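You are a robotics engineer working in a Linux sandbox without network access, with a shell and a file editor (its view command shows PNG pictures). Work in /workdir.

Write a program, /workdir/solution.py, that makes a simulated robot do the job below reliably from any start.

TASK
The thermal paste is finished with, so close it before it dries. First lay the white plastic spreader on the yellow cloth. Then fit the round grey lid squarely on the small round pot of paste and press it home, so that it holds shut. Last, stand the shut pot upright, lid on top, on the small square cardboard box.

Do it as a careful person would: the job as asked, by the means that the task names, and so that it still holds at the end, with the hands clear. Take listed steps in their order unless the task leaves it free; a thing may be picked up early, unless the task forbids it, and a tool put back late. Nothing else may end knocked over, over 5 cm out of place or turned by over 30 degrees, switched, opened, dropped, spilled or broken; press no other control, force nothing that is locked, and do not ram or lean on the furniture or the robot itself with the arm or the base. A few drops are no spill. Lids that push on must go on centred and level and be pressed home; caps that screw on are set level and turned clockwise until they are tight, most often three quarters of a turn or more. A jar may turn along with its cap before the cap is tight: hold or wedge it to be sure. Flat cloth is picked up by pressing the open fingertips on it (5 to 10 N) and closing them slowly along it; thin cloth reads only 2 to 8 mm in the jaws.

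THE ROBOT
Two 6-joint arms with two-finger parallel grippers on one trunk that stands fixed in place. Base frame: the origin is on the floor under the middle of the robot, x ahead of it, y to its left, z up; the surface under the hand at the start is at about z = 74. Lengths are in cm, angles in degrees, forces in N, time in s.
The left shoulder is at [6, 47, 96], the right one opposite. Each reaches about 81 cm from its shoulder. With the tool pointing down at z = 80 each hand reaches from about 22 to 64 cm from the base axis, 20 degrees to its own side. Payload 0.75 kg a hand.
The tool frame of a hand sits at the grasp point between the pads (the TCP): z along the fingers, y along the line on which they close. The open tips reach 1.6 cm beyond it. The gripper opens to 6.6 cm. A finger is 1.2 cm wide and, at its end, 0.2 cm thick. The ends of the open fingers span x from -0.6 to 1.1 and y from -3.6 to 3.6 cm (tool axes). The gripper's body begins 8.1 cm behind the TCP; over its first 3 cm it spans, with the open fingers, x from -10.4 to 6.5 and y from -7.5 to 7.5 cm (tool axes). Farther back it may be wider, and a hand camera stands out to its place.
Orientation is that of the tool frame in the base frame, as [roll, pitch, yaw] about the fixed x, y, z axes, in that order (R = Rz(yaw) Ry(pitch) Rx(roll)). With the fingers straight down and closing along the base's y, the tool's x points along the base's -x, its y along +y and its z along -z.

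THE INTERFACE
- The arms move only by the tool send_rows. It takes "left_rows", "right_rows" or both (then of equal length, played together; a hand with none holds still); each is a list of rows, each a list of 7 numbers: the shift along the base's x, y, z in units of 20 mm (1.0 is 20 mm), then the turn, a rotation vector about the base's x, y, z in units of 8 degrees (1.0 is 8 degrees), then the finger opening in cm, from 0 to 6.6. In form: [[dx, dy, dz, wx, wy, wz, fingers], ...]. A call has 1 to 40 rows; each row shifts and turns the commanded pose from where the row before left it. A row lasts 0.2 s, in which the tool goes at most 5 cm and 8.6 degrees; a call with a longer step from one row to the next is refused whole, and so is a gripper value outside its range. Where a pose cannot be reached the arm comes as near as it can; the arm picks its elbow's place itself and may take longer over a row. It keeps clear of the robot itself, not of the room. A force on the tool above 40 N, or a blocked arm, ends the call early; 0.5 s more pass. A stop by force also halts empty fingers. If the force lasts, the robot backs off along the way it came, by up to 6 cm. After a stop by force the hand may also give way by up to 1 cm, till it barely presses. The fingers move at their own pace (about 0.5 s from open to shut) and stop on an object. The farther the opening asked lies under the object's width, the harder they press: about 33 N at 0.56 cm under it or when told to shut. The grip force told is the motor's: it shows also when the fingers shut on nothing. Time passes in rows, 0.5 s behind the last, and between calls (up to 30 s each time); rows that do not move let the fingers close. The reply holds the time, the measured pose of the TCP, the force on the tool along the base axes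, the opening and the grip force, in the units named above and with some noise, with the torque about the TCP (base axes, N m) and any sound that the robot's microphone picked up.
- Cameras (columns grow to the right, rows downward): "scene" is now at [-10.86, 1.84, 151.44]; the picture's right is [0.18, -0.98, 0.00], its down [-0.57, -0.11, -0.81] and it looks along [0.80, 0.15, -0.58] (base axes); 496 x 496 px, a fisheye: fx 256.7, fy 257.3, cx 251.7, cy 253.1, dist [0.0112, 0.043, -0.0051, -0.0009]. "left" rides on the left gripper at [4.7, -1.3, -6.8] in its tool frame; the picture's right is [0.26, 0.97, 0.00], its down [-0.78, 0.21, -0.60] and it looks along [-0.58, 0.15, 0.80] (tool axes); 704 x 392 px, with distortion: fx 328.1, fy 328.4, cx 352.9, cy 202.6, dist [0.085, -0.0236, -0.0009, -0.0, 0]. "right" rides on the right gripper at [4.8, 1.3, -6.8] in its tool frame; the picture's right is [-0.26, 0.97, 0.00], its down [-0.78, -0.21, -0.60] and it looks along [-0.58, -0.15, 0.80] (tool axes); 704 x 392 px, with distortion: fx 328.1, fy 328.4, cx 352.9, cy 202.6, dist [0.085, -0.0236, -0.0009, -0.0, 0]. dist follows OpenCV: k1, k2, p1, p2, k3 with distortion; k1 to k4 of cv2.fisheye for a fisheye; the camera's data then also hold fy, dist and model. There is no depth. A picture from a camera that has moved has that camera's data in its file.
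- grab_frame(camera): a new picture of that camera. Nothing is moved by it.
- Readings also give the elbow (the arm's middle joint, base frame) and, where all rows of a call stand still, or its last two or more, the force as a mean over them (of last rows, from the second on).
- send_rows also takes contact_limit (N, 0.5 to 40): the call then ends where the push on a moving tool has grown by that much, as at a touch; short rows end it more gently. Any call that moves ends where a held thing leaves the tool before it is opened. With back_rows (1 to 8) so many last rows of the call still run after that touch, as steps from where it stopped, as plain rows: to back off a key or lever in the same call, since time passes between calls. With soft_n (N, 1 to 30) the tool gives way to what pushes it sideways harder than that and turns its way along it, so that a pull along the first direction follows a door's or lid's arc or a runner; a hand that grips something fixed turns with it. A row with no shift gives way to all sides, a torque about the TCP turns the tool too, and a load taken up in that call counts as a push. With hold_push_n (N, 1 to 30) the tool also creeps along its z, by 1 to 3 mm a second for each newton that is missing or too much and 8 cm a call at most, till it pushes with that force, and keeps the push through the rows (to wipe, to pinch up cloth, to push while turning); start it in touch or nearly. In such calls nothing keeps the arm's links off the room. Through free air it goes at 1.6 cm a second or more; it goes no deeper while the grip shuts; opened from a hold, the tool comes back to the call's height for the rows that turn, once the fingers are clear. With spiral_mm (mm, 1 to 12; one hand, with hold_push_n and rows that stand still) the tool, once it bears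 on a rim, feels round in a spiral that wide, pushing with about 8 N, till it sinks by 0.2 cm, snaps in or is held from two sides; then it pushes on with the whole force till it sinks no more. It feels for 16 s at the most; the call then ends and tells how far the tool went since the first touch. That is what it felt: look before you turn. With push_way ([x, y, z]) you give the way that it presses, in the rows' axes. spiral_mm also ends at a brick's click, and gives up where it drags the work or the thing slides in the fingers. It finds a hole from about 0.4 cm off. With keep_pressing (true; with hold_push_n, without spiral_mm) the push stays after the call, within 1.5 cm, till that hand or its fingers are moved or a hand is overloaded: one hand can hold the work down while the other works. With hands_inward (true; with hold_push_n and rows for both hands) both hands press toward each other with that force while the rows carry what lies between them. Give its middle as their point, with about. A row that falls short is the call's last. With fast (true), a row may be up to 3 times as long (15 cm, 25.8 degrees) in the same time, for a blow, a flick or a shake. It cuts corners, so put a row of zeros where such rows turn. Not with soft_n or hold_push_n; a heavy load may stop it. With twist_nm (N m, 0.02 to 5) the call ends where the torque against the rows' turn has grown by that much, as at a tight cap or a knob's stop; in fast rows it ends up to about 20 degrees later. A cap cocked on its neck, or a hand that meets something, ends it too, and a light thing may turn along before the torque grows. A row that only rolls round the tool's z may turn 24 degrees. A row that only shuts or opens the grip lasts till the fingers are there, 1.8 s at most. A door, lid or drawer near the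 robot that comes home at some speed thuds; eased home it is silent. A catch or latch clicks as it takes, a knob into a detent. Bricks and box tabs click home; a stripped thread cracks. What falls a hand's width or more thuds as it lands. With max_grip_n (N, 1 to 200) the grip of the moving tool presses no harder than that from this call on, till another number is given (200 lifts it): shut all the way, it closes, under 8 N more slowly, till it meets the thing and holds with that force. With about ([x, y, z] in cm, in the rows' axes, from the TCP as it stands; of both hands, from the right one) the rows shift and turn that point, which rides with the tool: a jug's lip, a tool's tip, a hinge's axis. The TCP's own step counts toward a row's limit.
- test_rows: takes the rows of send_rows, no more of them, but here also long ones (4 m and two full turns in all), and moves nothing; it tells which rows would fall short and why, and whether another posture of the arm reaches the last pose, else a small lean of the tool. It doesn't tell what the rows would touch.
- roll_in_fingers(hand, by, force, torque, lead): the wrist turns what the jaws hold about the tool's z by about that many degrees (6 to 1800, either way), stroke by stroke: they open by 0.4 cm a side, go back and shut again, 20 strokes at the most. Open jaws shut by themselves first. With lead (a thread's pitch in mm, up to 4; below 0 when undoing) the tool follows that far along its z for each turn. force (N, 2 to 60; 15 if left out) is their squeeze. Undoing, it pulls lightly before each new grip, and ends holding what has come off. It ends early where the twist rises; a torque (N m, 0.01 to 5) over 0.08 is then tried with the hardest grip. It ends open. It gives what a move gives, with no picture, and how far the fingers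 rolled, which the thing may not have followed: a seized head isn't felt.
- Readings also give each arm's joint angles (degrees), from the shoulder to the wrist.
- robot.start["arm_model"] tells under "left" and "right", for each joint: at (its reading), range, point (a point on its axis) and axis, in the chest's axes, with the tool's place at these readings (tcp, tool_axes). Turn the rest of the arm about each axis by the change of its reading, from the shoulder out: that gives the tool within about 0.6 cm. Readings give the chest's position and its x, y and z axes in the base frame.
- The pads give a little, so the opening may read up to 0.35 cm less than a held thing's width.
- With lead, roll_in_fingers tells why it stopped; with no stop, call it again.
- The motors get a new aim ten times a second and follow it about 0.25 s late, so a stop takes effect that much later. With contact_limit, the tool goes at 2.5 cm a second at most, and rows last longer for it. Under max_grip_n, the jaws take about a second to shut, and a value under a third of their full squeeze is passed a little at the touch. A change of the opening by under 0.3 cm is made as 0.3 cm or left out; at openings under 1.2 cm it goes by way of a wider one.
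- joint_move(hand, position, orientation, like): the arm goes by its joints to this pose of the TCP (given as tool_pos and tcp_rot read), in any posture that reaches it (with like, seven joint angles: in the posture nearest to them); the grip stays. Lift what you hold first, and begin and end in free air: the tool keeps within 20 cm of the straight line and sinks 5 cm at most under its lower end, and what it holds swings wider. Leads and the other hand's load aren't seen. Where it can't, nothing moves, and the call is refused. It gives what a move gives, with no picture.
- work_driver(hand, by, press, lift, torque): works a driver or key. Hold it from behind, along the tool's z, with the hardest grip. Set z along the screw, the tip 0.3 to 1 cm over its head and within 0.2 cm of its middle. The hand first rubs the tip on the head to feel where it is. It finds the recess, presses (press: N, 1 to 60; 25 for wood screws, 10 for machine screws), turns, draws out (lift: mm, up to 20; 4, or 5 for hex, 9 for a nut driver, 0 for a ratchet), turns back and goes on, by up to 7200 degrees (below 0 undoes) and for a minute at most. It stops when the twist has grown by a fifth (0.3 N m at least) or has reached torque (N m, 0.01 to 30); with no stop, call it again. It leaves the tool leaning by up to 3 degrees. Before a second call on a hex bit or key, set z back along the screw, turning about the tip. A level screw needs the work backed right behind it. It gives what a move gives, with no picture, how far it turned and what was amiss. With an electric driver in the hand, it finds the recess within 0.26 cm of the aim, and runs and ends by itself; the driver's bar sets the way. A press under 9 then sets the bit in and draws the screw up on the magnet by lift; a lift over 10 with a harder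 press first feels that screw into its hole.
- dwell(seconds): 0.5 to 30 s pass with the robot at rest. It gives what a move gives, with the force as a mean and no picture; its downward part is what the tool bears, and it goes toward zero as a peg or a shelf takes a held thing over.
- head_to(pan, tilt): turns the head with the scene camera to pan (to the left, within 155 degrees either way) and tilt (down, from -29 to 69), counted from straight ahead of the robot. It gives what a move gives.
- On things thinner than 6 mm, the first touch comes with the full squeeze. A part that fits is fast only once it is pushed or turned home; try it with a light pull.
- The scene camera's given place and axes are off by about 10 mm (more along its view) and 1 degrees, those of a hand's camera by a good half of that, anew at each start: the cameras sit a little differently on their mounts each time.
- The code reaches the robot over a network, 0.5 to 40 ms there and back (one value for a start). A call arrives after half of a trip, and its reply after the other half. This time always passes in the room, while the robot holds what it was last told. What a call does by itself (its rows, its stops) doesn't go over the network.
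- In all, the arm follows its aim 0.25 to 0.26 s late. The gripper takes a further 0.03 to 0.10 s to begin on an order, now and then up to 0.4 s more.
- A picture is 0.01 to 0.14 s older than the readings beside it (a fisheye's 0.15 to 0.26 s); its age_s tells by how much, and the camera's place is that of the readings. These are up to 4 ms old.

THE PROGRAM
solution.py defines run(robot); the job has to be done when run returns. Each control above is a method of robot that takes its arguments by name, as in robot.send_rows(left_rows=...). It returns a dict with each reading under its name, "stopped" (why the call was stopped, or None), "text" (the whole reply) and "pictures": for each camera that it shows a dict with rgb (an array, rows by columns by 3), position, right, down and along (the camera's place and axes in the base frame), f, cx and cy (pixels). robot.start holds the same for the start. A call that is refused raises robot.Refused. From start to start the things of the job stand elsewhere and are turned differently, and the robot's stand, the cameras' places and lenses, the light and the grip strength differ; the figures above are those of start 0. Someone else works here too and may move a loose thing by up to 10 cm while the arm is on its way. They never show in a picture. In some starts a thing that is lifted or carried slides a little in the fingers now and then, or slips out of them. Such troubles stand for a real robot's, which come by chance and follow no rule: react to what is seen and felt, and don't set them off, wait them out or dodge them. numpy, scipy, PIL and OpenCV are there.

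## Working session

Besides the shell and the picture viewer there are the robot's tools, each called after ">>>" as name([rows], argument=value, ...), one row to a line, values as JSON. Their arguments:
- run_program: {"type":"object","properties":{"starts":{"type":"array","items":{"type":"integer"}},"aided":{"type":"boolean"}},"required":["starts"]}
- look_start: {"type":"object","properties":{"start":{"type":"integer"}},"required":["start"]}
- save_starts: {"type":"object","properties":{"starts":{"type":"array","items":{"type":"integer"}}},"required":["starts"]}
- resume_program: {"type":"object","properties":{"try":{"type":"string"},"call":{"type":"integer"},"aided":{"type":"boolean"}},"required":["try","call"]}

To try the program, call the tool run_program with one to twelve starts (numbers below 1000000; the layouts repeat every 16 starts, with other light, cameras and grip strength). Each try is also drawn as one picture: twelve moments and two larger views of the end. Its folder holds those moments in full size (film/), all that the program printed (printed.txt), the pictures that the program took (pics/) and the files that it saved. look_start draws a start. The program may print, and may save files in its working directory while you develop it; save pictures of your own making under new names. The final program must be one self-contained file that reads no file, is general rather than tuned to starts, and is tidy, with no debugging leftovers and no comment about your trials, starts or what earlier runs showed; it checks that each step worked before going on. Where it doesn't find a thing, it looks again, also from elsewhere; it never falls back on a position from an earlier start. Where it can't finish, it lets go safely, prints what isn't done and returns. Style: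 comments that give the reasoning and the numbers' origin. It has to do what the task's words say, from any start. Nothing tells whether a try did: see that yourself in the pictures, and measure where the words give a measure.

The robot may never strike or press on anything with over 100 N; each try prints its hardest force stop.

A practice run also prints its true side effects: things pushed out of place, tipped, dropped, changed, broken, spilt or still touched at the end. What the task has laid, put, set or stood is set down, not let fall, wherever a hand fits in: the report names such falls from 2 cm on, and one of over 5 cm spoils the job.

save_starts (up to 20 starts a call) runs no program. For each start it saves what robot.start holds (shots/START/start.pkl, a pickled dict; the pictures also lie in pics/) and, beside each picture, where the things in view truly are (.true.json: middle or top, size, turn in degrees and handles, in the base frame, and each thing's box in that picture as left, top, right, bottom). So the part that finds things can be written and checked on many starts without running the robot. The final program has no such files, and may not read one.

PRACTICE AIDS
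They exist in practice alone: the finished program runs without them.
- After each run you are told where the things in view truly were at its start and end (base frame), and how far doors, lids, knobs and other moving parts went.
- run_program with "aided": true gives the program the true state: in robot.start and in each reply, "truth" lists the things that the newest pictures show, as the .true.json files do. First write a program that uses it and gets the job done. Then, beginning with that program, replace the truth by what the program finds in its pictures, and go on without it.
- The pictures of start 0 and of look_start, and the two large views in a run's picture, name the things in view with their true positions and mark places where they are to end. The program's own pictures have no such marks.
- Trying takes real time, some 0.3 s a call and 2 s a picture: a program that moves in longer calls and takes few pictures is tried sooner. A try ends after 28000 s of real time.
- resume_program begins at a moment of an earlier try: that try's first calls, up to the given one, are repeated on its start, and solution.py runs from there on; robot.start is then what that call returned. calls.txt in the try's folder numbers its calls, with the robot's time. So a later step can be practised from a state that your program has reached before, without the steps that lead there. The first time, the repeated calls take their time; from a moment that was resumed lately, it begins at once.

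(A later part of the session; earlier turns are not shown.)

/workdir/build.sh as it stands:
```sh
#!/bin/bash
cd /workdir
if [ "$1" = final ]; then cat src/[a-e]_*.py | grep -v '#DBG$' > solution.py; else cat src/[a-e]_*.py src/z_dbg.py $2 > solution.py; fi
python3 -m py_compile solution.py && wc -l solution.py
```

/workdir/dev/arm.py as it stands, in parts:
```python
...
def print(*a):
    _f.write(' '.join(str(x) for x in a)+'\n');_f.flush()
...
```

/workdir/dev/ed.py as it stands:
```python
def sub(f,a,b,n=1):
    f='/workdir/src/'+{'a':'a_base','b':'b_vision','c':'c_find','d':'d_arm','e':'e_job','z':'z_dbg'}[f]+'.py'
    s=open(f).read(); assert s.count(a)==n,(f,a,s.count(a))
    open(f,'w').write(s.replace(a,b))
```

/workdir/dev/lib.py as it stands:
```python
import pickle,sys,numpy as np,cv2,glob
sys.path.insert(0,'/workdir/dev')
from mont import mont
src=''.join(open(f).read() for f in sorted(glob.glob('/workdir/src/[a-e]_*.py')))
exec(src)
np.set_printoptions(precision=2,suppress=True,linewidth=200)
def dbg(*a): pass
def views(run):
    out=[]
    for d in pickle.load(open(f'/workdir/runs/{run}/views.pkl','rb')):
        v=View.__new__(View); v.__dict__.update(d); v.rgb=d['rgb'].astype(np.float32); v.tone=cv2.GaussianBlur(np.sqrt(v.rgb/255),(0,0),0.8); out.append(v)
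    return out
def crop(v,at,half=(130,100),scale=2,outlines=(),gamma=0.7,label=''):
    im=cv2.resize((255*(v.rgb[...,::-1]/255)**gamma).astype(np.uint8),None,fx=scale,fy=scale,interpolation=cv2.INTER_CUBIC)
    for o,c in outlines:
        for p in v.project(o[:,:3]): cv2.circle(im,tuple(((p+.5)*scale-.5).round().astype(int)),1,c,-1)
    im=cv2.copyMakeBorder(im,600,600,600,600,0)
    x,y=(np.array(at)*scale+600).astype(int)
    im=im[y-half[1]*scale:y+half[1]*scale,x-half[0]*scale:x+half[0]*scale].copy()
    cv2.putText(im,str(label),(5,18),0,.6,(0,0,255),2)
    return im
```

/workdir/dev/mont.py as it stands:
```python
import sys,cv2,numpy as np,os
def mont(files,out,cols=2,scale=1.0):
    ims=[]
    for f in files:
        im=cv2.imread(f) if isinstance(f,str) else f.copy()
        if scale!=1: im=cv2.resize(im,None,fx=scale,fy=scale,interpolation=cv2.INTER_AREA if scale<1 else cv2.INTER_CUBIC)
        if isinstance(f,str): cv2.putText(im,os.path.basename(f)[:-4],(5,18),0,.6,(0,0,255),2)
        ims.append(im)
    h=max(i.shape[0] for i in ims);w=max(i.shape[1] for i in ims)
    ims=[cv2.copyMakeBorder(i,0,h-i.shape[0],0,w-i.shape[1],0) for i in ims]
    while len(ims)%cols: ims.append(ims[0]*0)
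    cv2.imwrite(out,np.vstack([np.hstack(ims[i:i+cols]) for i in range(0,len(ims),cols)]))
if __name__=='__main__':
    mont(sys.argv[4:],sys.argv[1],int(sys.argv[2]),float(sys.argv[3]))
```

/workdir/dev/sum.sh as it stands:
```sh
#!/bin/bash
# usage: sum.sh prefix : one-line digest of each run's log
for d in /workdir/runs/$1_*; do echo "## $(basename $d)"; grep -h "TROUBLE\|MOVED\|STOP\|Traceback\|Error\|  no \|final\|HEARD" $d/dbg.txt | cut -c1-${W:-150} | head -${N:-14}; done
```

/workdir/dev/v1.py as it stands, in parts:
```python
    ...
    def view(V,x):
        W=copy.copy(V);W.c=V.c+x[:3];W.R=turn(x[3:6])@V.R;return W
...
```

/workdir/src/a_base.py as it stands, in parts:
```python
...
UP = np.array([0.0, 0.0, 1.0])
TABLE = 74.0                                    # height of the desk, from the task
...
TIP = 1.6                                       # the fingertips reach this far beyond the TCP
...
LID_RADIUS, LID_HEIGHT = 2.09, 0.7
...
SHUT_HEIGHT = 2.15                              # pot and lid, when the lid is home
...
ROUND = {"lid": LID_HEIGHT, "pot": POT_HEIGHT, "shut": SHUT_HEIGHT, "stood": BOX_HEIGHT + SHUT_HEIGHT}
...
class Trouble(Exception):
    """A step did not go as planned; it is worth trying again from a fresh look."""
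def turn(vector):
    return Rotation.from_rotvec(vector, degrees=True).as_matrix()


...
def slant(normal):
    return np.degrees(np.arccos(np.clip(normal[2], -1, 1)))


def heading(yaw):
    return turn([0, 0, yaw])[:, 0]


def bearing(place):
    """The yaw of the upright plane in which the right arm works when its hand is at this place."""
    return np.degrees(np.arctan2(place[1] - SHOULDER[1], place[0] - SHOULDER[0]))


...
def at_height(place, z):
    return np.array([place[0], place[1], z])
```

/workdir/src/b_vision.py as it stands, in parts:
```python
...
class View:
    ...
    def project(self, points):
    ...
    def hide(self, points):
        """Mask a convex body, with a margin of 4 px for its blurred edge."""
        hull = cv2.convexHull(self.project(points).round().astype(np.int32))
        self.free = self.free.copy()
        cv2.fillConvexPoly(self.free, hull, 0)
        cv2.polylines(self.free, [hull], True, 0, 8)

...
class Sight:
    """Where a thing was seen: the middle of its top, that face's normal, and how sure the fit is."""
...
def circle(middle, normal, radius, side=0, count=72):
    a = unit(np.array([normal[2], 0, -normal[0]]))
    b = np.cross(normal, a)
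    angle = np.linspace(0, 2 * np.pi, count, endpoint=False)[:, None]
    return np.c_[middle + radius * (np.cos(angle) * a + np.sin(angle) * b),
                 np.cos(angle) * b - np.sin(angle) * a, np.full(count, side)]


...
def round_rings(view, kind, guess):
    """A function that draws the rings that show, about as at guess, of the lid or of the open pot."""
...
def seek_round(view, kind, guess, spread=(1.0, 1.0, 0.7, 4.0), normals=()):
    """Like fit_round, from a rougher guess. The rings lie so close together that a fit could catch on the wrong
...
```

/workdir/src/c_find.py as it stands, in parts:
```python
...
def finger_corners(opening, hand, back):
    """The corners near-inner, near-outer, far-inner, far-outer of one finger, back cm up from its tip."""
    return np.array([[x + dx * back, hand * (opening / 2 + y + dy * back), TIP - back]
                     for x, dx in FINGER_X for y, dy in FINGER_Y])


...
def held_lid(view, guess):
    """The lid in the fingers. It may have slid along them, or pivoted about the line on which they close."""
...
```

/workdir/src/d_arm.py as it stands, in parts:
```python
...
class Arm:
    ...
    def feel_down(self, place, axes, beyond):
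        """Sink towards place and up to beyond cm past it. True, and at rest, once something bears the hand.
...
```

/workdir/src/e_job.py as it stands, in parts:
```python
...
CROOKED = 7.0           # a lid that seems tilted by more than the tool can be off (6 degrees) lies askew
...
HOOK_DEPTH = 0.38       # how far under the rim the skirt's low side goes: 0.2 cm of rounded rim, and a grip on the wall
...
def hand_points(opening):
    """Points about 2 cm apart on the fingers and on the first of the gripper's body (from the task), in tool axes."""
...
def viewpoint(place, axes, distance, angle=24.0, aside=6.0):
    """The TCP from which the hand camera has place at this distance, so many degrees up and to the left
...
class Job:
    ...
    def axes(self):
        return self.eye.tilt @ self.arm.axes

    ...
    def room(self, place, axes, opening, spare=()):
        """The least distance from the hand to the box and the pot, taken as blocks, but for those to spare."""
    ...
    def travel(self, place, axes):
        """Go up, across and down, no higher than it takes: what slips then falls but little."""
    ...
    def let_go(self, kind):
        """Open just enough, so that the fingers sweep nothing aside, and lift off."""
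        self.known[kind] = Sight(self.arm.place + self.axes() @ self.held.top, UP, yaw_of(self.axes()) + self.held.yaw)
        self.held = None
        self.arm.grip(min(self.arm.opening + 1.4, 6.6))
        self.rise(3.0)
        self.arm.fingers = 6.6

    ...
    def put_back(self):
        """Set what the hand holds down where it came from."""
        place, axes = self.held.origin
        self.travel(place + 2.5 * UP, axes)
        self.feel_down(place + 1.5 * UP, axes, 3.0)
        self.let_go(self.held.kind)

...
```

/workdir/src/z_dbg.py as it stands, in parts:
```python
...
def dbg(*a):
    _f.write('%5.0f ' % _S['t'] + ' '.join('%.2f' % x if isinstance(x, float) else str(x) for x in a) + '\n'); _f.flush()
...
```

View /workdir/pics/m.png

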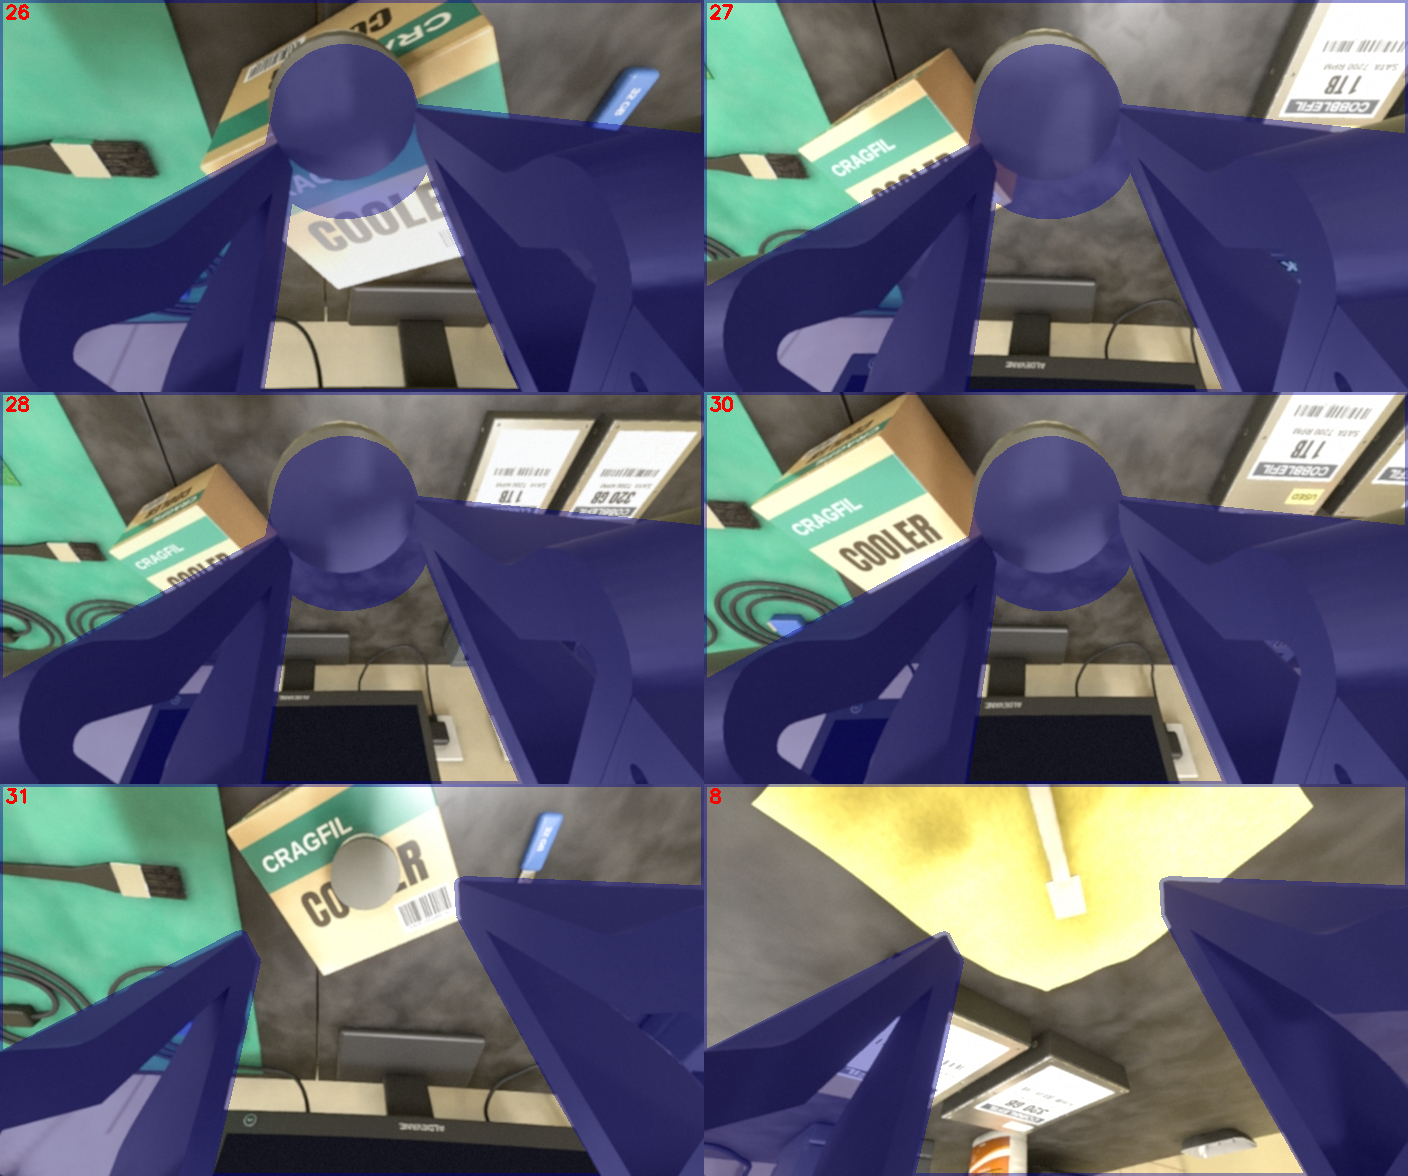

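```bash
cd /workdir/dev && python3 - <<'E'
from ed import sub
sub('c','0.06 < teal.mean() < 0.5 and','0.06 < teal.mean() < 0.65 and')
sub('c','if scores.max() < 0.2:','if scores.max() < 0.15:')
sub('c','''    if sight.support < 0.8:
        normals = [turn(pitch * view.tool[:, 1]) @ guess.normal for pitch in range(-40, 41, 5)]
        other = seek_round(view, "lid", guess, spread, normals)
        if other.support > sight.support + 0.1:
            return other
    return sight
''','''    if sight.support < 0.8:
        normals = [view.tool @ turn([0, pitch, 0]) @ -UP for pitch in range(-30, 61, 6)]
        # Beyond the fingertips it would have dropped out.
        slides = np.arange(0, max(TIP - (guess.top - view.tcp) @ view.tool[:, 2], 0.1), 0.7)
        other = max((seek_round(view, "lid", Sight(guess.top + slide * view.tool[:, 2], guess.normal), spread, normals)
                     for slide in slides), key=lambda fit: fit.support)
        if other.support > sight.support + 0.1:
            return other
    return sight
''')
sub('e','viewpoint(place, axes, distance, 22, 35)','viewpoint(place, axes, distance, 13, 35)')
sub('e','''        """The least distance from the hand to the box and the pot, taken as blocks, but for those to spare."""
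        points, least = place + hand_points(opening) @ axes.T, 10.0
''','''        """The least distance from the hand and its load to the box and the pot, taken as blocks, but for those to spare."""
        points, least = hand_points(opening), 10.0
        if self.held:
            # The load counts as if it had slid down to the fingers' ends.
            reach, hang = (LID_RADIUS, ROUND[self.held.kind]) if self.held.kind in ROUND else (4.7, 0.5)
            points = np.vstack([points, circle((TIP + hang) * UP, UP, reach, count=12)[:, :3]])
        points = place + points @ axes.T
''')
sub('e','''        # At the lowest, the fingertips and what they hold pass a centimetre over the pot and the disks.
        for cruise in TABLE + TIP + np.array([3.8, 7, 11.5, 14]):
            a, b = (at_height(end, max(cruise, end[2])) for end in (start, place))
            way = [(a + t * (b - a), turn(t * rotation) @ was) for t in np.linspace(0, 1, 12)]
            if "box" in self.known and min(self.room(*pose, self.arm.opening) for pose in way) > 1.5:
                break
''','''        margin = min(1.5, *(self.room(*end, self.arm.opening) - 0.1 for end in ((start, was), (place, axes))))
        # At the lowest, the fingertips and what they hold pass a centimetre over the pot and the disks.
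        for cruise in TABLE + TIP + np.array([3.8, 5.5, 7, 9, 11, 13, 15]):
            a, b = (at_height(end, max(cruise, end[2])) for end in (start, place))
            way = [(a + t * (b - a), turn(t * rotation) @ was) for t in np.linspace(0, 1, 20)]
            if "box" in self.known and min(self.room(*pose, self.arm.opening) for pose in way) > margin:
                break
''')
sub('e','depth = SHUT_HEIGHT - 0.7 if self.snapped else 0.6','depth = SHUT_HEIGHT - 0.4 if self.snapped else 0.6')
sub('e','''        self.held.kind, self.snapped = "shut", True
''','''        self.held.kind, self.snapped = "shut", True
        # A pot that hangs by the fingers' very ends is set down and taken afresh, before the high way to the box.
        if self.held.top[2] > TIP - 0.9 and self.regrips < 3:
            self.regrips += 1
            self.put_back()
''')
sub('e','''        self.hook_depth = HOOK_DEPTH
''','''        self.hook_depth, self.regrips = HOOK_DEPTH, 0
''')
sub('e','''and rights itself from a tilt of 15 degrees.
        ways = [(short, extra_lean) for extra_lean in (0, 5, 10, 15) for''','''and is so squat that it rights itself from a tilt.
        ways = [(short, extra_lean) for extra_lean in (0, 5, 10, 20, 30) for''')
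sub('e',''' or slant(lid.normal) > CROOKED:
            raise Trouble("the pot does not''',''' or slant(lid.normal) > 2 * CROOKED:
            raise Trouble("the pot does not''')
sub('e','''        self.travel(place - 4 * heading(bearing(place)) + 3 * UP, axes)''','''        self.travel(place - 4 * heading(bearing(place)) + 3.5 * UP, axes)''')
sub('e','''        place, axes = self.held.origin
''','''        place, axes, kind = self.held.origin
''')
sub('e','''        self.feel_down(place + 1.5 * UP, axes, 3.0)
        self.let_go(self.held.kind)''','''        self.feel_down(place + 1.5 * UP, axes, 3.0)
        self.let_go(kind if self.held.kind == "shut" else self.held.kind)''')
sub('e','self.arm.opening, lean, (place, axes))','self.arm.opening, lean, (place, axes, kind))')
sub('e','origin is the pose in which it was taken.','origin tells where and as what it was taken.')
E
cd ..; ./build.sh; cd dev; cat > h1.py <<'E'
from lib import *
import time
vs=views('016_start12'); ims=[]
for n in (25,26,27,28,30):
    v=vs[n]; v.free=np.pad(np.ones(np.subtract(v.rgb.shape[:2], 6), np.uint8), 3); t=time.time()
    for hand in (-1,1): v.hide(v.tcp+np.vstack([finger_corners(4.06,hand,b) for b in (0,3,5,6.5)])@v.tool.T)
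    g=Sight(v.tcp+v.tool@[0,0,0.1],v.tool@turn([0,10,0])@[0,0,-1])
    s=held_lid(v,g)
    print(n,'held',v.tool.T@(s.top-v.tcp),np.degrees(v.tool.T@s.normal)[:2],round(s.support,2),s.shown,slant(s.normal),'%.1fs'%(time.time()-t))
    ims.append(crop(v,v.project(s.top),outlines=[(round_rings(v,'lid',s)(s.top,s.normal),(0,0,255))],label=n))
mont(ims,'/workdir/pics/m.png',3,0.7)
E
python3 h1.py
```

```text
1369 solution.py
25 held [0.84 0.01 1.48] [10.81 -0.04] 0.98 62 21.175515725097032 1.8s
26 held [0.8  0.01 1.5 ] [0.38 1.16] 0.95 76 11.101809398319586 1.9s
27 held [0.81 0.   1.48] [0.87 0.36] 0.84 75 2.1590844301130723 1.7s
28 held [0.81 0.01 1.45] [0.36 0.71] 0.94 77 10.245853496723559 1.8s
30 held [0.81 0.   1.46] [0.61 0.31] 0.91 76 11.739696827853946 1.9s
```

```bash
cd /workdir/dev && python3 - <<'E'
from ed import sub
sub('z','''    if reply.get('stopped')''','''    if arm.side == 'right' and getattr(arm, 'fingers', 1) == 0:
        for t in _S['truth']:
            if t['name'].startswith(('paste spreader', 'lid of')) and (np.linalg.norm(np.subtract(t['centre'], arm.place)) < 3.5 or t['name'] in _S.get('rel', {})):
                rel = arm.axes.T @ np.subtract(t['centre'], arm.place); o = _S.setdefault('rel', {}).setdefault(t['name'], rel)
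                if np.linalg.norm((rel - o)[[2]]) > 0.3 or np.linalg.norm(rel - o) > 0.9:
                    dbg('SLID', t['name'], o, rel, t['centre'], t.get('tilt'), 'w', arm.opening); _S['rel'][t['name']] = rel
    elif arm.side == 'right': _S['rel'] = {}
    if reply.get('stopped')''')
E
cd ..; sed -i 's/TROUBLE\\|MOVED/TROUBLE\\|SLID\\|MOVED/; s/\\|HEARD"/\\|HEARD heard: [^s]"/' dev/sum.sh; ./build.sh
```

```text
1376 solution.py
```

>>> run_program(starts=[12,18,19,21,22,23,24,25,26], aided=true)

```text
start 12: the program ran to its end; ended at 175 s after 153 calls; force stops 0; side effects: none; picture: runs/017_start12/film.png
truly, at the start (base frame, cm): paste spreader middle [35.3, -8.9, 74.2], turned 136.0 degrees; yellow lint-free cloth middle [35.5, 3.7, 74.1], its own corners [[27.3, -4.6, 74.1], [42.7, -4.5, 74.1], [43.2, 11.0, 74.1], [27.8, 10.9, 74.1]], 100% lying open; pot of thermal paste middle [33.4, -27.5, 74.9], turned -41.0 degrees; boxed cooler middle [60.1, -29.3, 78.5], turned 125.0 degrees; lid of the paste pot middle [41.0, -29.0, 74.3], turned 0.0 degrees; yellow-tagged hard disk middle [53.8, 7.5, 75.3], turned 90.0 degrees; usb stick middle [61.0, -13.0, 74.4], turned 0.0 degrees; white-tagged hard disk middle [53.8, 19.5, 75.3], turned 90.0 degrees; network card middle [52.2, -49.9, 75.1], turned 0.0 degrees
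truly, at the end (base frame, cm): paste spreader middle [36.0, 4.3, 74.4], turned 60.0 degrees; yellow lint-free cloth middle [35.5, 3.7, 74.1], its own corners [[27.3, -4.5, 74.1], [42.7, -4.5, 74.1], [43.2, 11.0, 74.1], [27.8, 10.9, 74.1]], 100% lying open; pot of thermal paste middle [60.3, -29.6, 83.9], turned -56.0 degrees; boxed cooler middle [60.1, -29.3, 78.5], turned 125.0 degrees; lid of the paste pot middle [60.3, -29.6, 84.8], turned -14.0 degrees; usb stick middle [61.0, -13.0, 74.4], turned 0.0 degrees; network card middle [52.2, -49.9, 75.1], turned 0.0 degrees; dusting brush middle [66.0, -51.7, 74.6], turned 90.0 degrees; monitor power button middle [87.2, -38.0, 85.4], slid to -0.0 (shut 0.0, open 0.2); test monitor middle [88.8, -19.5, 93.2], turned 0.0 degrees; green antistatic mat top [61.0, -53.0, 74.2], turned 0.0 degrees; video lead middle [84.8, -46.9, 75.2]; blue video plug middle [83.5, -49.0, 74.9], turned 95.0 degrees; case screw middle [49.0, 51.9, 74.8], turned 0.0 degrees; eight gigabyte memory module middle [50.0, -65.0, 74.4], turned 0.0 degrees; case screw middle [49.0, 54.2, 74.8], turned 51.0 degrees
truly, parts that move: bottle of cleaning alcohol trigger turns from 0 (shut) to 20 (open) degrees: -0 at the start, -0 to -0 on the way, -0 at the end; monitor power button slides from 0 (shut) to 2 (open) mm: -0 at the start, -0 to -0 on the way, -0 at the end
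Done.

start 18: the program ran to its end; ended at 175 s after 155 calls; force stops 0; side effects: none; picture: runs/017_start18/film.png
truly, at the start (base frame, cm): paste spreader middle [31.2, -16.4, 74.2], turned -125.0 degrees; yellow lint-free cloth middle [35.5, -1.3, 74.1], its own corners [[27.3, -9.6, 74.1], [42.7, -9.5, 74.1], [43.2, 6.0, 74.1], [27.8, 5.9, 74.1]], 100% lying open; pot of thermal paste middle [38.6, -21.4, 74.9], turned 105.0 degrees; boxed cooler middle [63.8, -28.4, 78.5], turned 153.0 degrees; lid of the paste pot middle [41.0, -34.0, 74.3], turned 0.0 degrees; yellow-tagged hard disk middle [53.8, 2.5, 75.3], turned 90.0 degrees; white-tagged hard disk middle [53.8, 14.5, 75.3], turned 90.0 degrees; usb stick middle [61.0, -18.0, 74.4], turned 0.0 degrees; network card middle [52.2, -54.9, 75.1], turned 0.0 degrees; bottle of cleaning alcohol middle [69.0, 23.0, 85.2], turned 0.0 degrees
truly, at the end (base frame, cm): paste spreader middle [35.0, -1.7, 74.4], turned -120.0 degrees; yellow lint-free cloth middle [35.2, -1.2, 74.1], its own corners [[27.0, -9.4, 74.1], [42.4, -9.4, 74.1], [43.0, 6.1, 74.1], [27.6, 6.0, 74.1]], 100% lying open; pot of thermal paste middle [62.2, -28.1, 83.9], turned 78.0 degrees; boxed cooler middle [63.8, -28.4, 78.5], turned 153.0 degrees; lid of the paste pot middle [62.2, -28.1, 84.8], turned -7.0 degrees; usb stick middle [61.0, -18.0, 74.4], turned 0.0 degrees; test monitor middle [88.8, -24.5, 93.2], turned 0.0 degrees; dusting brush middle [66.0, -56.7, 74.6], turned 90.0 degrees; network card middle [52.2, -54.9, 75.1], turned 0.0 degrees; yellow-tagged hard disk middle [53.8, 2.5, 75.3], turned 90.0 degrees; case screw middle [49.0, 46.9, 74.8], turned 0.0 degrees; video lead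 middle [84.8, -51.9, 75.2]; case screw middle [49.0, 49.2, 74.8], turned 51.0 degrees; blue video plug middle [83.5, -54.0, 74.9], turned 95.0 degrees; case screw middle [51.0, 47.1, 74.8], turned 17.0 degrees; screw dish middle [51.0, 48.0, 74.9], turned 0.0 degrees
truly, parts that move: power supply rocker switch turns from -11 (shut) to 11 (open) degrees: -11 at the start, -11 to -11 on the way, -11 at the end; bottle of cleaning alcohol trigger turns from 0 (shut) to 20 (open) degrees: -0 at the start, -0 to -0 on the way, -0 at the end; dock erase button slides from 0 (shut) to 2 (open) mm: -0 at the start, -0 to -0 on the way, -0 at the end; monitor power button slides from 0 (shut) to 2 (open) mm: -0 at the start, -0 to -0 on the way, -0 at the end
Trying again, since the spreader is not where it was.
Done.

start 19: the program ran to its end; ended at 166 s after 151 calls; force stops 0; side effects: spreader was dropped, not set down; paste spreader was let fall 5 cm into its place; picture: runs/017_start19/film.png
truly, at the start (base frame, cm): paste spreader middle [34.7, -21.6, 74.2], turned 116.0 degrees; yellow lint-free cloth middle [40.5, -1.3, 74.1], its own corners [[32.3, -9.6, 74.1], [47.7, -9.5, 74.1], [48.2, 6.0, 74.1], [32.8, 5.9, 74.1]], 100% lying open; pot of thermal paste middle [44.9, -25.5, 74.9], turned 103.0 degrees; boxed cooler middle [57.6, -31.4, 78.5], turned 64.0 degrees; lid of the paste pot middle [46.0, -34.0, 74.3], turned 0.0 degrees; network card middle [57.2, -54.9, 75.1], turned 0.0 degrees; yellow-tagged hard disk middle [58.8, 2.5, 75.3], turned 90.0 degrees; usb stick middle [66.0, -18.0, 74.4], turned 0.0 degrees; white-tagged hard disk middle [58.8, 14.5, 75.3], turned 90.0 degrees
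truly, at the end (base frame, cm): paste spreader middle [38.9, -6.8, 74.4], turned 49.0 degrees; yellow lint-free cloth middle [40.5, -1.3, 74.1], its own corners [[32.3, -9.6, 74.1], [47.7, -9.5, 74.1], [48.2, 6.0, 74.1], [32.8, 5.9, 74.1]], 100% lying open; pot of thermal paste middle [58.0, -31.3, 83.9], turned 93.0 degrees; boxed cooler middle [57.6, -31.4, 78.5], turned 64.0 degrees; lid of the paste pot middle [58.0, -31.3, 84.8], turned -2.0 degrees; network card middle [57.2, -54.9, 75.1], turned 0.0 degrees; dusting brush middle [71.0, -56.7, 74.6], turned 90.0 degrees; test monitor middle [93.8, -24.5, 93.2], turned 0.0 degrees; monitor power button middle [92.2, -43.0, 85.4], slid to -0.0 (shut 0.0, open 0.2); yellow-tagged hard disk middle [58.8, 2.5, 75.3], turned 90.0 degrees; green antistatic mat top [66.0, -58.0, 74.2], turned 0.0 degrees; screw dish middle [56.0, 48.0, 74.9], turned 0.0 degrees; eight gigabyte memory module middle [55.0, -70.0, 74.4], turned 0.0 degrees
truly, parts that move: bottle of cleaning alcohol trigger turns from 0 (shut) to 20 (open) degrees: -0 at the start, -0 to -0 on the way, -0 at the end; monitor power button slides from 0 (shut) to 2 (open) mm: -0 at the start, -0 to -0 on the way, -0 at the end
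Trying again, since the spreader is not where it was.
Trying again, since stopped in row 11 (right hand): the held thing left the tool; the commanded pose is now the measured one.
Done.

start 21: the program ran to its end; ended at 158 s after 142 calls; force stops 0; side effects: none; picture: runs/017_start21/film.png
truly, at the start (base frame, cm): paste spreader middle [40.0, -12.8, 74.2], turned 13.0 degrees; yellow lint-free cloth middle [35.5, 3.7, 74.1], its own corners [[27.3, -4.6, 74.1], [42.7, -4.5, 74.1], [43.2, 11.0, 74.1], [27.8, 10.9, 74.1]], 100% lying open; pot of thermal paste middle [33.3, -20.6, 74.9], turned -12.0 degrees; boxed cooler middle [67.1, -29.2, 78.5], turned -26.0 degrees; lid of the paste pot middle [41.0, -29.0, 74.3], turned 0.0 degrees; yellow-tagged hard disk middle [53.8, 7.5, 75.3], turned 90.0 degrees; white-tagged hard disk middle [53.8, 19.5, 75.3], turned 90.0 degrees; usb stick middle [61.0, -13.0, 74.4], turned 0.0 degrees; network card middle [52.2, -49.9, 75.1], turned 0.0 degrees; dusting brush middle [66.0, -51.7, 74.6], turned 90.0 degrees; bottle of cleaning alcohol middle [69.0, 28.0, 85.2], turned 0.0 degrees
truly, at the end (base frame, cm): paste spreader middle [36.1, 5.1, 74.4], turned 61.0 degrees; yellow lint-free cloth middle [35.5, 3.7, 74.1], its own corners [[27.3, -4.5, 74.1], [42.8, -4.4, 74.1], [43.2, 11.0, 74.1], [27.8, 10.9, 74.1]], 100% lying open; pot of thermal paste middle [66.7, -29.2, 83.9], turned -38.0 degrees; boxed cooler middle [67.1, -29.2, 78.5], turned -26.0 degrees; lid of the paste pot middle [66.7, -29.2, 84.8], turned -8.0 degrees; usb stick middle [61.0, -13.0, 74.4], turned 0.0 degrees; monitor power button middle [87.2, -38.0, 85.4], slid to -0.0 (shut 0.0, open 0.2);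 test monitor middle [88.8, -19.5, 93.2], turned 0.0 degrees; dusting brush middle [66.0, -51.7, 74.6], turned 90.0 degrees; network card middle [52.2, -49.9, 75.1], turned 0.0 degrees; video lead middle [84.8, -46.9, 75.2]; blue video plug middle [83.5, -49.0, 74.9], turned 95.0 degrees; green antistatic mat top [61.0, -53.0, 74.2], turned 0.0 degrees; case screw middle [49.0, 51.9, 74.8], turned 0.0 degrees; case screw middle [49.0, 54.2, 74.8], turned 51.0 degrees; screw dish middle [51.0, 53.0, 74.9], turned 0.0 degrees
truly, parts that move: bottle of cleaning alcohol trigger turns from 0 (shut) to 20 (open) degrees: -0 at the start, -0 to -0 on the way, -0 at the end; monitor power button slides from 0 (shut) to 2 (open) mm: -0 at the start, -0 to -0 on the way, -0 at the end; dock erase button slides from 0 (shut) to 2 (open) mm: -0 at the start, -0 to -0 on the way, -0 at the end; dock test button slides from 0 (shut) to 2 (open) mm: -0 at the start, -0 to -0 on the way, -0 at the end
Done.

start 22: the program ran to its end; ended at 160 s after 142 calls; force stops 0; side effects: none; picture: runs/017_start22/film.png
truly, at the start (base frame, cm): paste spreader middle [38.3, -10.6, 74.2], turned 172.0 degrees; yellow lint-free cloth middle [35.5, 3.7, 74.1], its own corners [[27.3, -4.6, 74.1], [42.7, -4.5, 74.1], [43.2, 11.0, 74.1], [27.8, 10.9, 74.1]], 100% lying open; pot of thermal paste middle [32.9, -16.3, 74.9], turned 39.0 degrees; boxed cooler middle [53.7, -23.7, 78.5], turned 18.0 degrees; lid of the paste pot middle [41.0, -29.0, 74.3], turned 0.0 degrees; yellow-tagged hard disk middle [53.8, 7.5, 75.3], turned 90.0 degrees; white-tagged hard disk middle [53.8, 19.5, 75.3], turned 90.0 degrees; bottle of cleaning alcohol trigger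 middle [65.9, 28.0, 92.0], turned to -0.0 degrees (shut 0.0, open 20.0); usb stick middle [61.0, -13.0, 74.4], turned 0.0 degrees
truly, at the end (base frame, cm): paste spreader middle [35.5, 4.1, 74.4], turned -117.0 degrees; yellow lint-free cloth middle [35.5, 3.7, 74.1], its own corners [[27.3, -4.6, 74.1], [42.7, -4.5, 74.1], [43.2, 11.0, 74.1], [27.8, 10.9, 74.1]], 100% lying open; pot of thermal paste middle [53.9, -23.8, 83.9], turned 17.0 degrees; boxed cooler middle [53.7, -23.7, 78.5], turned 18.0 degrees; lid of the paste pot middle [53.9, -23.8, 84.8], turned -1.0 degrees; usb stick middle [61.0, -13.0, 74.4], turned 0.0 degrees; network card middle [52.2, -49.9, 75.1], turned 0.0 degrees; dusting brush middle [66.0, -51.7, 74.6], turned 90.0 degrees; test monitor middle [88.8, -19.5, 93.2], turned 0.0 degrees; yellow-tagged hard disk middle [53.8, 7.5, 75.3], turned 90.0 degrees; case screw middle [49.0, 51.9, 74.8], turned 0.0 degrees; case screw middle [49.0, 54.2, 74.8], turned 51.0 degrees; screw dish middle [51.0, 53.0, 74.9], turned 0.0 degrees; bottle of cleaning alcohol trigger middle [65.9, 28.0, 92.0], turned to -0.0 degrees (shut 0.0, open 20.0); green antistatic mat top [61.0, -53.0, 74.2], turned 0.0 degrees; white-tagged hard disk middle [53.8, 19.5, 75.3], turned 90.0 degrees
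truly, parts that move: bottle of cleaning alcohol trigger turns from 0 (shut) to 20 (open) degrees: -0 at the start, -0 to -0 on the way, -0 at the end; monitor power button slides from 0 (shut) to 2 (open) mm: -0 at the start, -0 to -0 on the way, -0 at the end; dock erase button slides from 0 (shut) to 2 (open) mm: -0 at the start, -0 to -0 on the way, -0 at the end; dock test button slides from 0 (shut) to 2 (open) mm: -0 at the start, -0 to -0 on the way, -0 at the end
Done.

start 23: the program ran to its end; ended at 158 s after 145 calls; force stops 0; side effects: none; picture: runs/017_start23/film.png
truly, at the start (base frame, cm): paste spreader middle [31.7, -11.0, 74.2], turned -26.0 degrees; yellow lint-free cloth middle [30.5, 3.7, 74.1], its own corners [[22.3, -4.6, 74.1], [37.7, -4.5, 74.1], [38.2, 11.0, 74.1], [22.8, 10.9, 74.1]], 100% lying open; pot of thermal paste middle [33.2, -21.4, 74.9], turned -148.0 degrees; boxed cooler middle [53.9, -29.0, 78.5], turned 172.0 degrees; yellow-tagged hard disk middle [48.8, 7.5, 75.3], turned 90.0 degrees; lid of the paste pot middle [36.0, -29.0, 74.3], turned 0.0 degrees; network card middle [47.2, -49.9, 75.1], turned 0.0 degrees; white-tagged hard disk middle [48.8, 19.5, 75.3], turned 90.0 degrees; bottle of cleaning alcohol trigger middle [60.9, 28.0, 92.0], turned to -0.0 degrees (shut 0.0, open 20.0); dusting brush middle [61.0, -51.7, 74.6], turned 90.0 degrees; usb stick middle [56.0, -13.0, 74.4], turned 0.0 degrees; eight gigabyte memory module middle [45.0, -65.0, 74.4], turned 0.0 degrees; green antistatic mat top [56.0, -53.0, 74.2], turned 0.0 degrees; bottle of cleaning alcohol middle [64.0, 28.0, 85.2], turned 0.0 degrees; monitor power button middle [82.2, -38.0, 85.4], slid to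 -0.0 (shut 0.0, open 0.2); test monitor middle [83.8, -19.5, 93.2], turned 0.0 degrees
truly, at the end (base frame, cm): paste spreader middle [30.9, 5.1, 74.4], turned 65.0 degrees; yellow lint-free cloth middle [30.5, 3.7, 74.1], its own corners [[22.3, -4.5, 74.1], [37.7, -4.4, 74.1], [38.2, 11.0, 74.1], [22.8, 10.9, 74.1]], 100% lying open; pot of thermal paste middle [53.5, -28.5, 83.9], turned -166.0 degrees; boxed cooler middle [53.9, -29.0, 78.5], turned 173.0 degrees; lid of the paste pot middle [53.5, -28.5, 84.8], turned -10.0 degrees; usb stick middle [56.0, -13.0, 74.4], turned 0.0 degrees; network card middle [47.2, -49.9, 75.1], turned 0.0 degrees; dusting brush middle [61.0, -51.7, 74.6], turned 90.0 degrees; monitor power button middle [82.2, -38.0, 85.4], slid to -0.0 (shut 0.0, open 0.2); test monitor middle [83.8, -19.5, 93.2], turned 0.0 degrees; bottle of cleaning alcohol trigger middle [60.9, 28.0, 92.0], turned to -0.0 degrees (shut 0.0, open 20.0); case screw middle [44.0, 51.9, 74.8], turned 0.0 degrees; green antistatic mat top [56.0, -53.0, 74.2], turned 0.0 degrees; case screw middle [44.0, 54.2, 74.8], turned 51.0 degrees; case screw middle [46.0, 52.1, 74.8], turned 17.0 degrees; screw dish middle [46.0, 53.0, 74.9], turned 0.0 degrees
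truly, parts that move: bottle of cleaning alcohol trigger turns from 0 (shut) to 20 (open) degrees: -0 at the start, -0 to -0 on the way, -0 at the end; monitor power button slides from 0 (shut) to 2 (open) mm: -0 at the start, -0 to -0 on the way, -0 at the end
Done.

start 24: the program ran to its end; ended at 173 s after 160 calls; force stops 0; side effects: none; picture: runs/017_start24/film.png
truly, at the start (base frame, cm): paste spreader middle [37.8, -10.0, 74.2], turned 50.0 degrees; yellow lint-free cloth middle [35.5, 3.7, 74.1], its own corners [[27.3, -4.6, 74.1], [42.7, -4.5, 74.1], [43.2, 11.0, 74.1], [27.8, 10.9, 74.1]], 100% lying open; pot of thermal paste middle [38.3, -17.5, 74.9], turned 67.0 degrees; boxed cooler middle [65.2, -26.4, 78.5], turned 106.0 degrees; lid of the paste pot middle [41.0, -29.0, 74.3], turned 0.0 degrees; yellow-tagged hard disk middle [53.8, 7.5, 75.3], turned 90.0 degrees; white-tagged hard disk middle [53.8, 19.5, 75.3], turned 90.0 degrees; bottle of cleaning alcohol trigger middle [65.9, 28.0, 92.0], turned to -0.0 degrees (shut 0.0, open 20.0); network card middle [52.2, -49.9, 75.1], turned 0.0 degrees
truly, at the end (base frame, cm): paste spreader middle [35.4, 4.5, 74.4], turned 62.0 degrees; yellow lint-free cloth middle [35.5, 3.7, 74.1], its own corners [[27.3, -4.5, 74.1], [42.7, -4.5, 74.1], [43.2, 11.0, 74.1], [27.8, 10.9, 74.1]], 100% lying open; pot of thermal paste middle [64.3, -26.4, 83.9], turned 31.0 degrees; boxed cooler middle [65.2, -26.4, 78.5], turned 106.0 degrees; lid of the paste pot middle [64.3, -26.4, 84.8], turned 4.0 degrees; usb stick middle [61.0, -13.0, 74.4], turned 0.0 degrees; test monitor middle [88.8, -19.5, 93.2], turned 0.0 degrees; monitor power button middle [87.2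, -38.0, 85.4], slid to -0.0 (shut 0.0, open 0.2); dusting brush middle [66.0, -51.7, 74.6], turned 90.0 degrees; network card middle [52.2, -49.9, 75.1], turned 0.0 degrees; video lead middle [84.8, -46.9, 75.2]; blue video plug middle [83.5, -49.0, 74.9], turned 95.0 degrees; green antistatic mat top [61.0, -53.0, 74.2], turned 0.0 degrees; yellow-tagged hard disk middle [53.8, 7.5, 75.3], turned 90.0 degrees; screw dish middle [51.0, 53.0, 74.9], turned 0.0 degrees; bottle of cleaning alcohol trigger middle [65.9, 28.0, 92.0], turned to -0.0 degrees (shut 0.0, open 20.0)
truly, parts that move: bottle of cleaning alcohol trigger turns from 0 (shut) to 20 (open) degrees: -0 at the start, -0 to -0 on the way, -0 at the end; monitor power button slides from 0 (shut) to 2 (open) mm: -0 at the start, -0 to -0 on the way, -0 at the end; dock erase button slides from 0 (shut) to 2 (open) mm: -0 at the start, -0 to -0 on the way, -0 at the end; dock test button slides from 0 (shut) to 2 (open) mm: -0 at the start, -0 to -0 on the way, -0 at the end
Trying again, since the pot is not where it was.
Trying again, since the lid did not come down at the pot's rim.
Done.

start 25: the program ran to its end; ended at 170 s after 152 calls; force stops 0; side effects: none; picture: runs/017_start25/film.png
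truly, at the start (base frame, cm): paste spreader middle [45.8, -14.2, 74.2], turned 54.0 degrees; yellow lint-free cloth middle [40.5, 3.7, 74.1], its own corners [[32.3, -4.6, 74.1], [47.7, -4.5, 74.1], [48.2, 11.0, 74.1], [32.8, 10.9, 74.1]], 100% lying open; pot of thermal paste middle [37.6, -26.3, 74.9], turned 172.0 degrees; boxed cooler middle [70.9, -30.5, 78.5], turned 93.0 degrees; lid of the paste pot middle [46.0, -29.0, 74.3], turned 0.0 degrees; yellow-tagged hard disk middle [58.8, 7.5, 75.3], turned 90.0 degrees; white-tagged hard disk middle [58.8, 19.5, 75.3], turned 90.0 degrees; network card middle [57.2, -49.9, 75.1], turned 0.0 degrees; usb stick middle [66.0, -13.0, 74.4], turned 0.0 degrees; bottle of cleaning alcohol trigger middle [70.9, 28.0, 92.0], turned to -0.0 degrees (shut 0.0, open 20.0)
truly, at the end (base frame, cm): paste spreader middle [39.6, 3.3, 74.4], turned 52.0 degrees; yellow lint-free cloth middle [40.2, 3.8, 74.1], its own corners [[31.9, -4.2, 74.1], [47.3, -4.5, 74.1], [48.1, 11.0, 74.1], [32.7, 11.3, 74.1]], 100% lying open; pot of thermal paste middle [69.6, -30.8, 83.9], turned 146.0 degrees; boxed cooler middle [70.9, -30.5, 78.5], turned 93.0 degrees; lid of the paste pot middle [69.6, -30.8, 84.8], turned -16.0 degrees; usb stick middle [66.0, -13.0, 74.4], turned 0.0 degrees; dusting brush middle [71.0, -51.7, 74.6], turned 90.0 degrees; network card middle [57.2, -49.9, 75.1], turned 0.0 degrees; monitor power button middle [92.2, -38.0, 85.4], slid to -0.0 (shut 0.0, open 0.2); test monitor middle [93.8, -19.5, 93.2], turned 0.0 degrees; green antistatic mat top [66.0, -53.0, 74.2], turned 0.0 degrees; blue video plug middle [88.5, -49.0, 74.9], turned 95.0 degrees; video lead middle [89.8, -46.9, 75.2]; eight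 gigabyte memory module middle [55.0, -65.0, 74.4], turned 0.0 degrees; case screw middle [54.0, 51.9, 74.8], turned 0.0 degrees; yellow-tagged hard disk middle [58.8, 7.5, 75.3], turned 90.0 degrees
truly, parts that move: bottle of cleaning alcohol trigger turns from 0 (shut) to 20 (open) degrees: -0 at the start, -0 to -0 on the way, -0 at the end; monitor power button slides from 0 (shut) to 2 (open) mm: -0 at the start, -0 to -0 on the way, -0 at the end; dock erase button slides from 0 (shut) to 2 (open) mm: -0 at the start, -0 to -0 on the way, -0 at the end
Trying again, since the pot is not where it was.
Done.

start 26: the program ran to its end; ended at 157 s after 141 calls; force stops 0; side effects: none; picture: runs/017_start26/film.png
truly, at the start (base frame, cm): paste spreader middle [36.2, -8.5, 74.2], turned 145.0 degrees; yellow lint-free cloth middle [40.5, 3.7, 74.1], its own corners [[32.3, -4.6, 74.1], [47.7, -4.5, 74.1], [48.2, 11.0, 74.1], [32.8, 10.9, 74.1]], 100% lying open; pot of thermal paste middle [34.9, -21.2, 74.9], turned 144.0 degrees; boxed cooler middle [72.2, -32.3, 78.5], turned 90.0 degrees; lid of the paste pot middle [46.0, -29.0, 74.3], turned 0.0 degrees; yellow-tagged hard disk middle [58.8, 7.5, 75.3], turned 90.0 degrees; network card middle [57.2, -49.9, 75.1], turned 0.0 degrees; white-tagged hard disk middle [58.8, 19.5, 75.3], turned 90.0 degrees; usb stick middle [66.0, -13.0, 74.4], turned 0.0 degrees; dusting brush middle [71.0, -51.7, 74.6], turned 90.0 degrees; eight gigabyte memory module middle [55.0, -65.0, 74.4], turned 0.0 degrees
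truly, at the end (base frame, cm): paste spreader middle [39.1, 2.3, 74.4], turned -123.0 degrees; yellow lint-free cloth middle [40.5, 3.7, 74.1], its own corners [[32.3, -4.6, 74.1], [47.7, -4.5, 74.1], [48.2, 11.0, 74.1], [32.8, 10.9, 74.1]], 100% lying open; pot of thermal paste middle [70.3, -32.4, 83.9], turned 111.0 degrees; boxed cooler middle [72.2, -32.3, 78.5], turned 90.0 degrees; lid of the paste pot middle [70.3, -32.4, 84.8], turned -15.0 degrees; dusting brush middle [71.0, -51.7, 74.6], turned 90.0 degrees; network card middle [57.2, -49.9, 75.1], turned 0.0 degrees; monitor power button middle [92.2, -38.0, 85.4], slid to -0.0 (shut 0.0, open 0.2); test monitor middle [93.8, -19.5, 93.2], turned 0.0 degrees; green antistatic mat top [66.0, -53.0, 74.2], turned 0.0 degrees; blue video plug middle [88.5, -49.0, 74.9], turned 95.0 degrees; video lead middle [89.8, -46.9, 75.2]; eight gigabyte memory module middle [55.0, -65.0, 74.4], turned 0.0 degrees; case screw middle [54.0, 51.9, 74.8], turned 0.0 degrees; case screw middle [54.0, 54.2, 74.8], turned 51.0 degrees; case screw middle [56.0, 52.1, 74.8], turned 17.0 degrees
truly, parts that move: bottle of cleaning alcohol trigger turns from 0 (shut) to 20 (open) degrees: -0 at the start, -0 to -0 on the way, -0 at the end; monitor power button slides from 0 (shut) to 2 (open) mm: -0 at the start, -0 to -0 on the way, -0 at the end; dock erase button slides from 0 (shut) to 2 (open) mm: -0 at the start, -0 to -0 on the way, -0 at the end
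Done.
```

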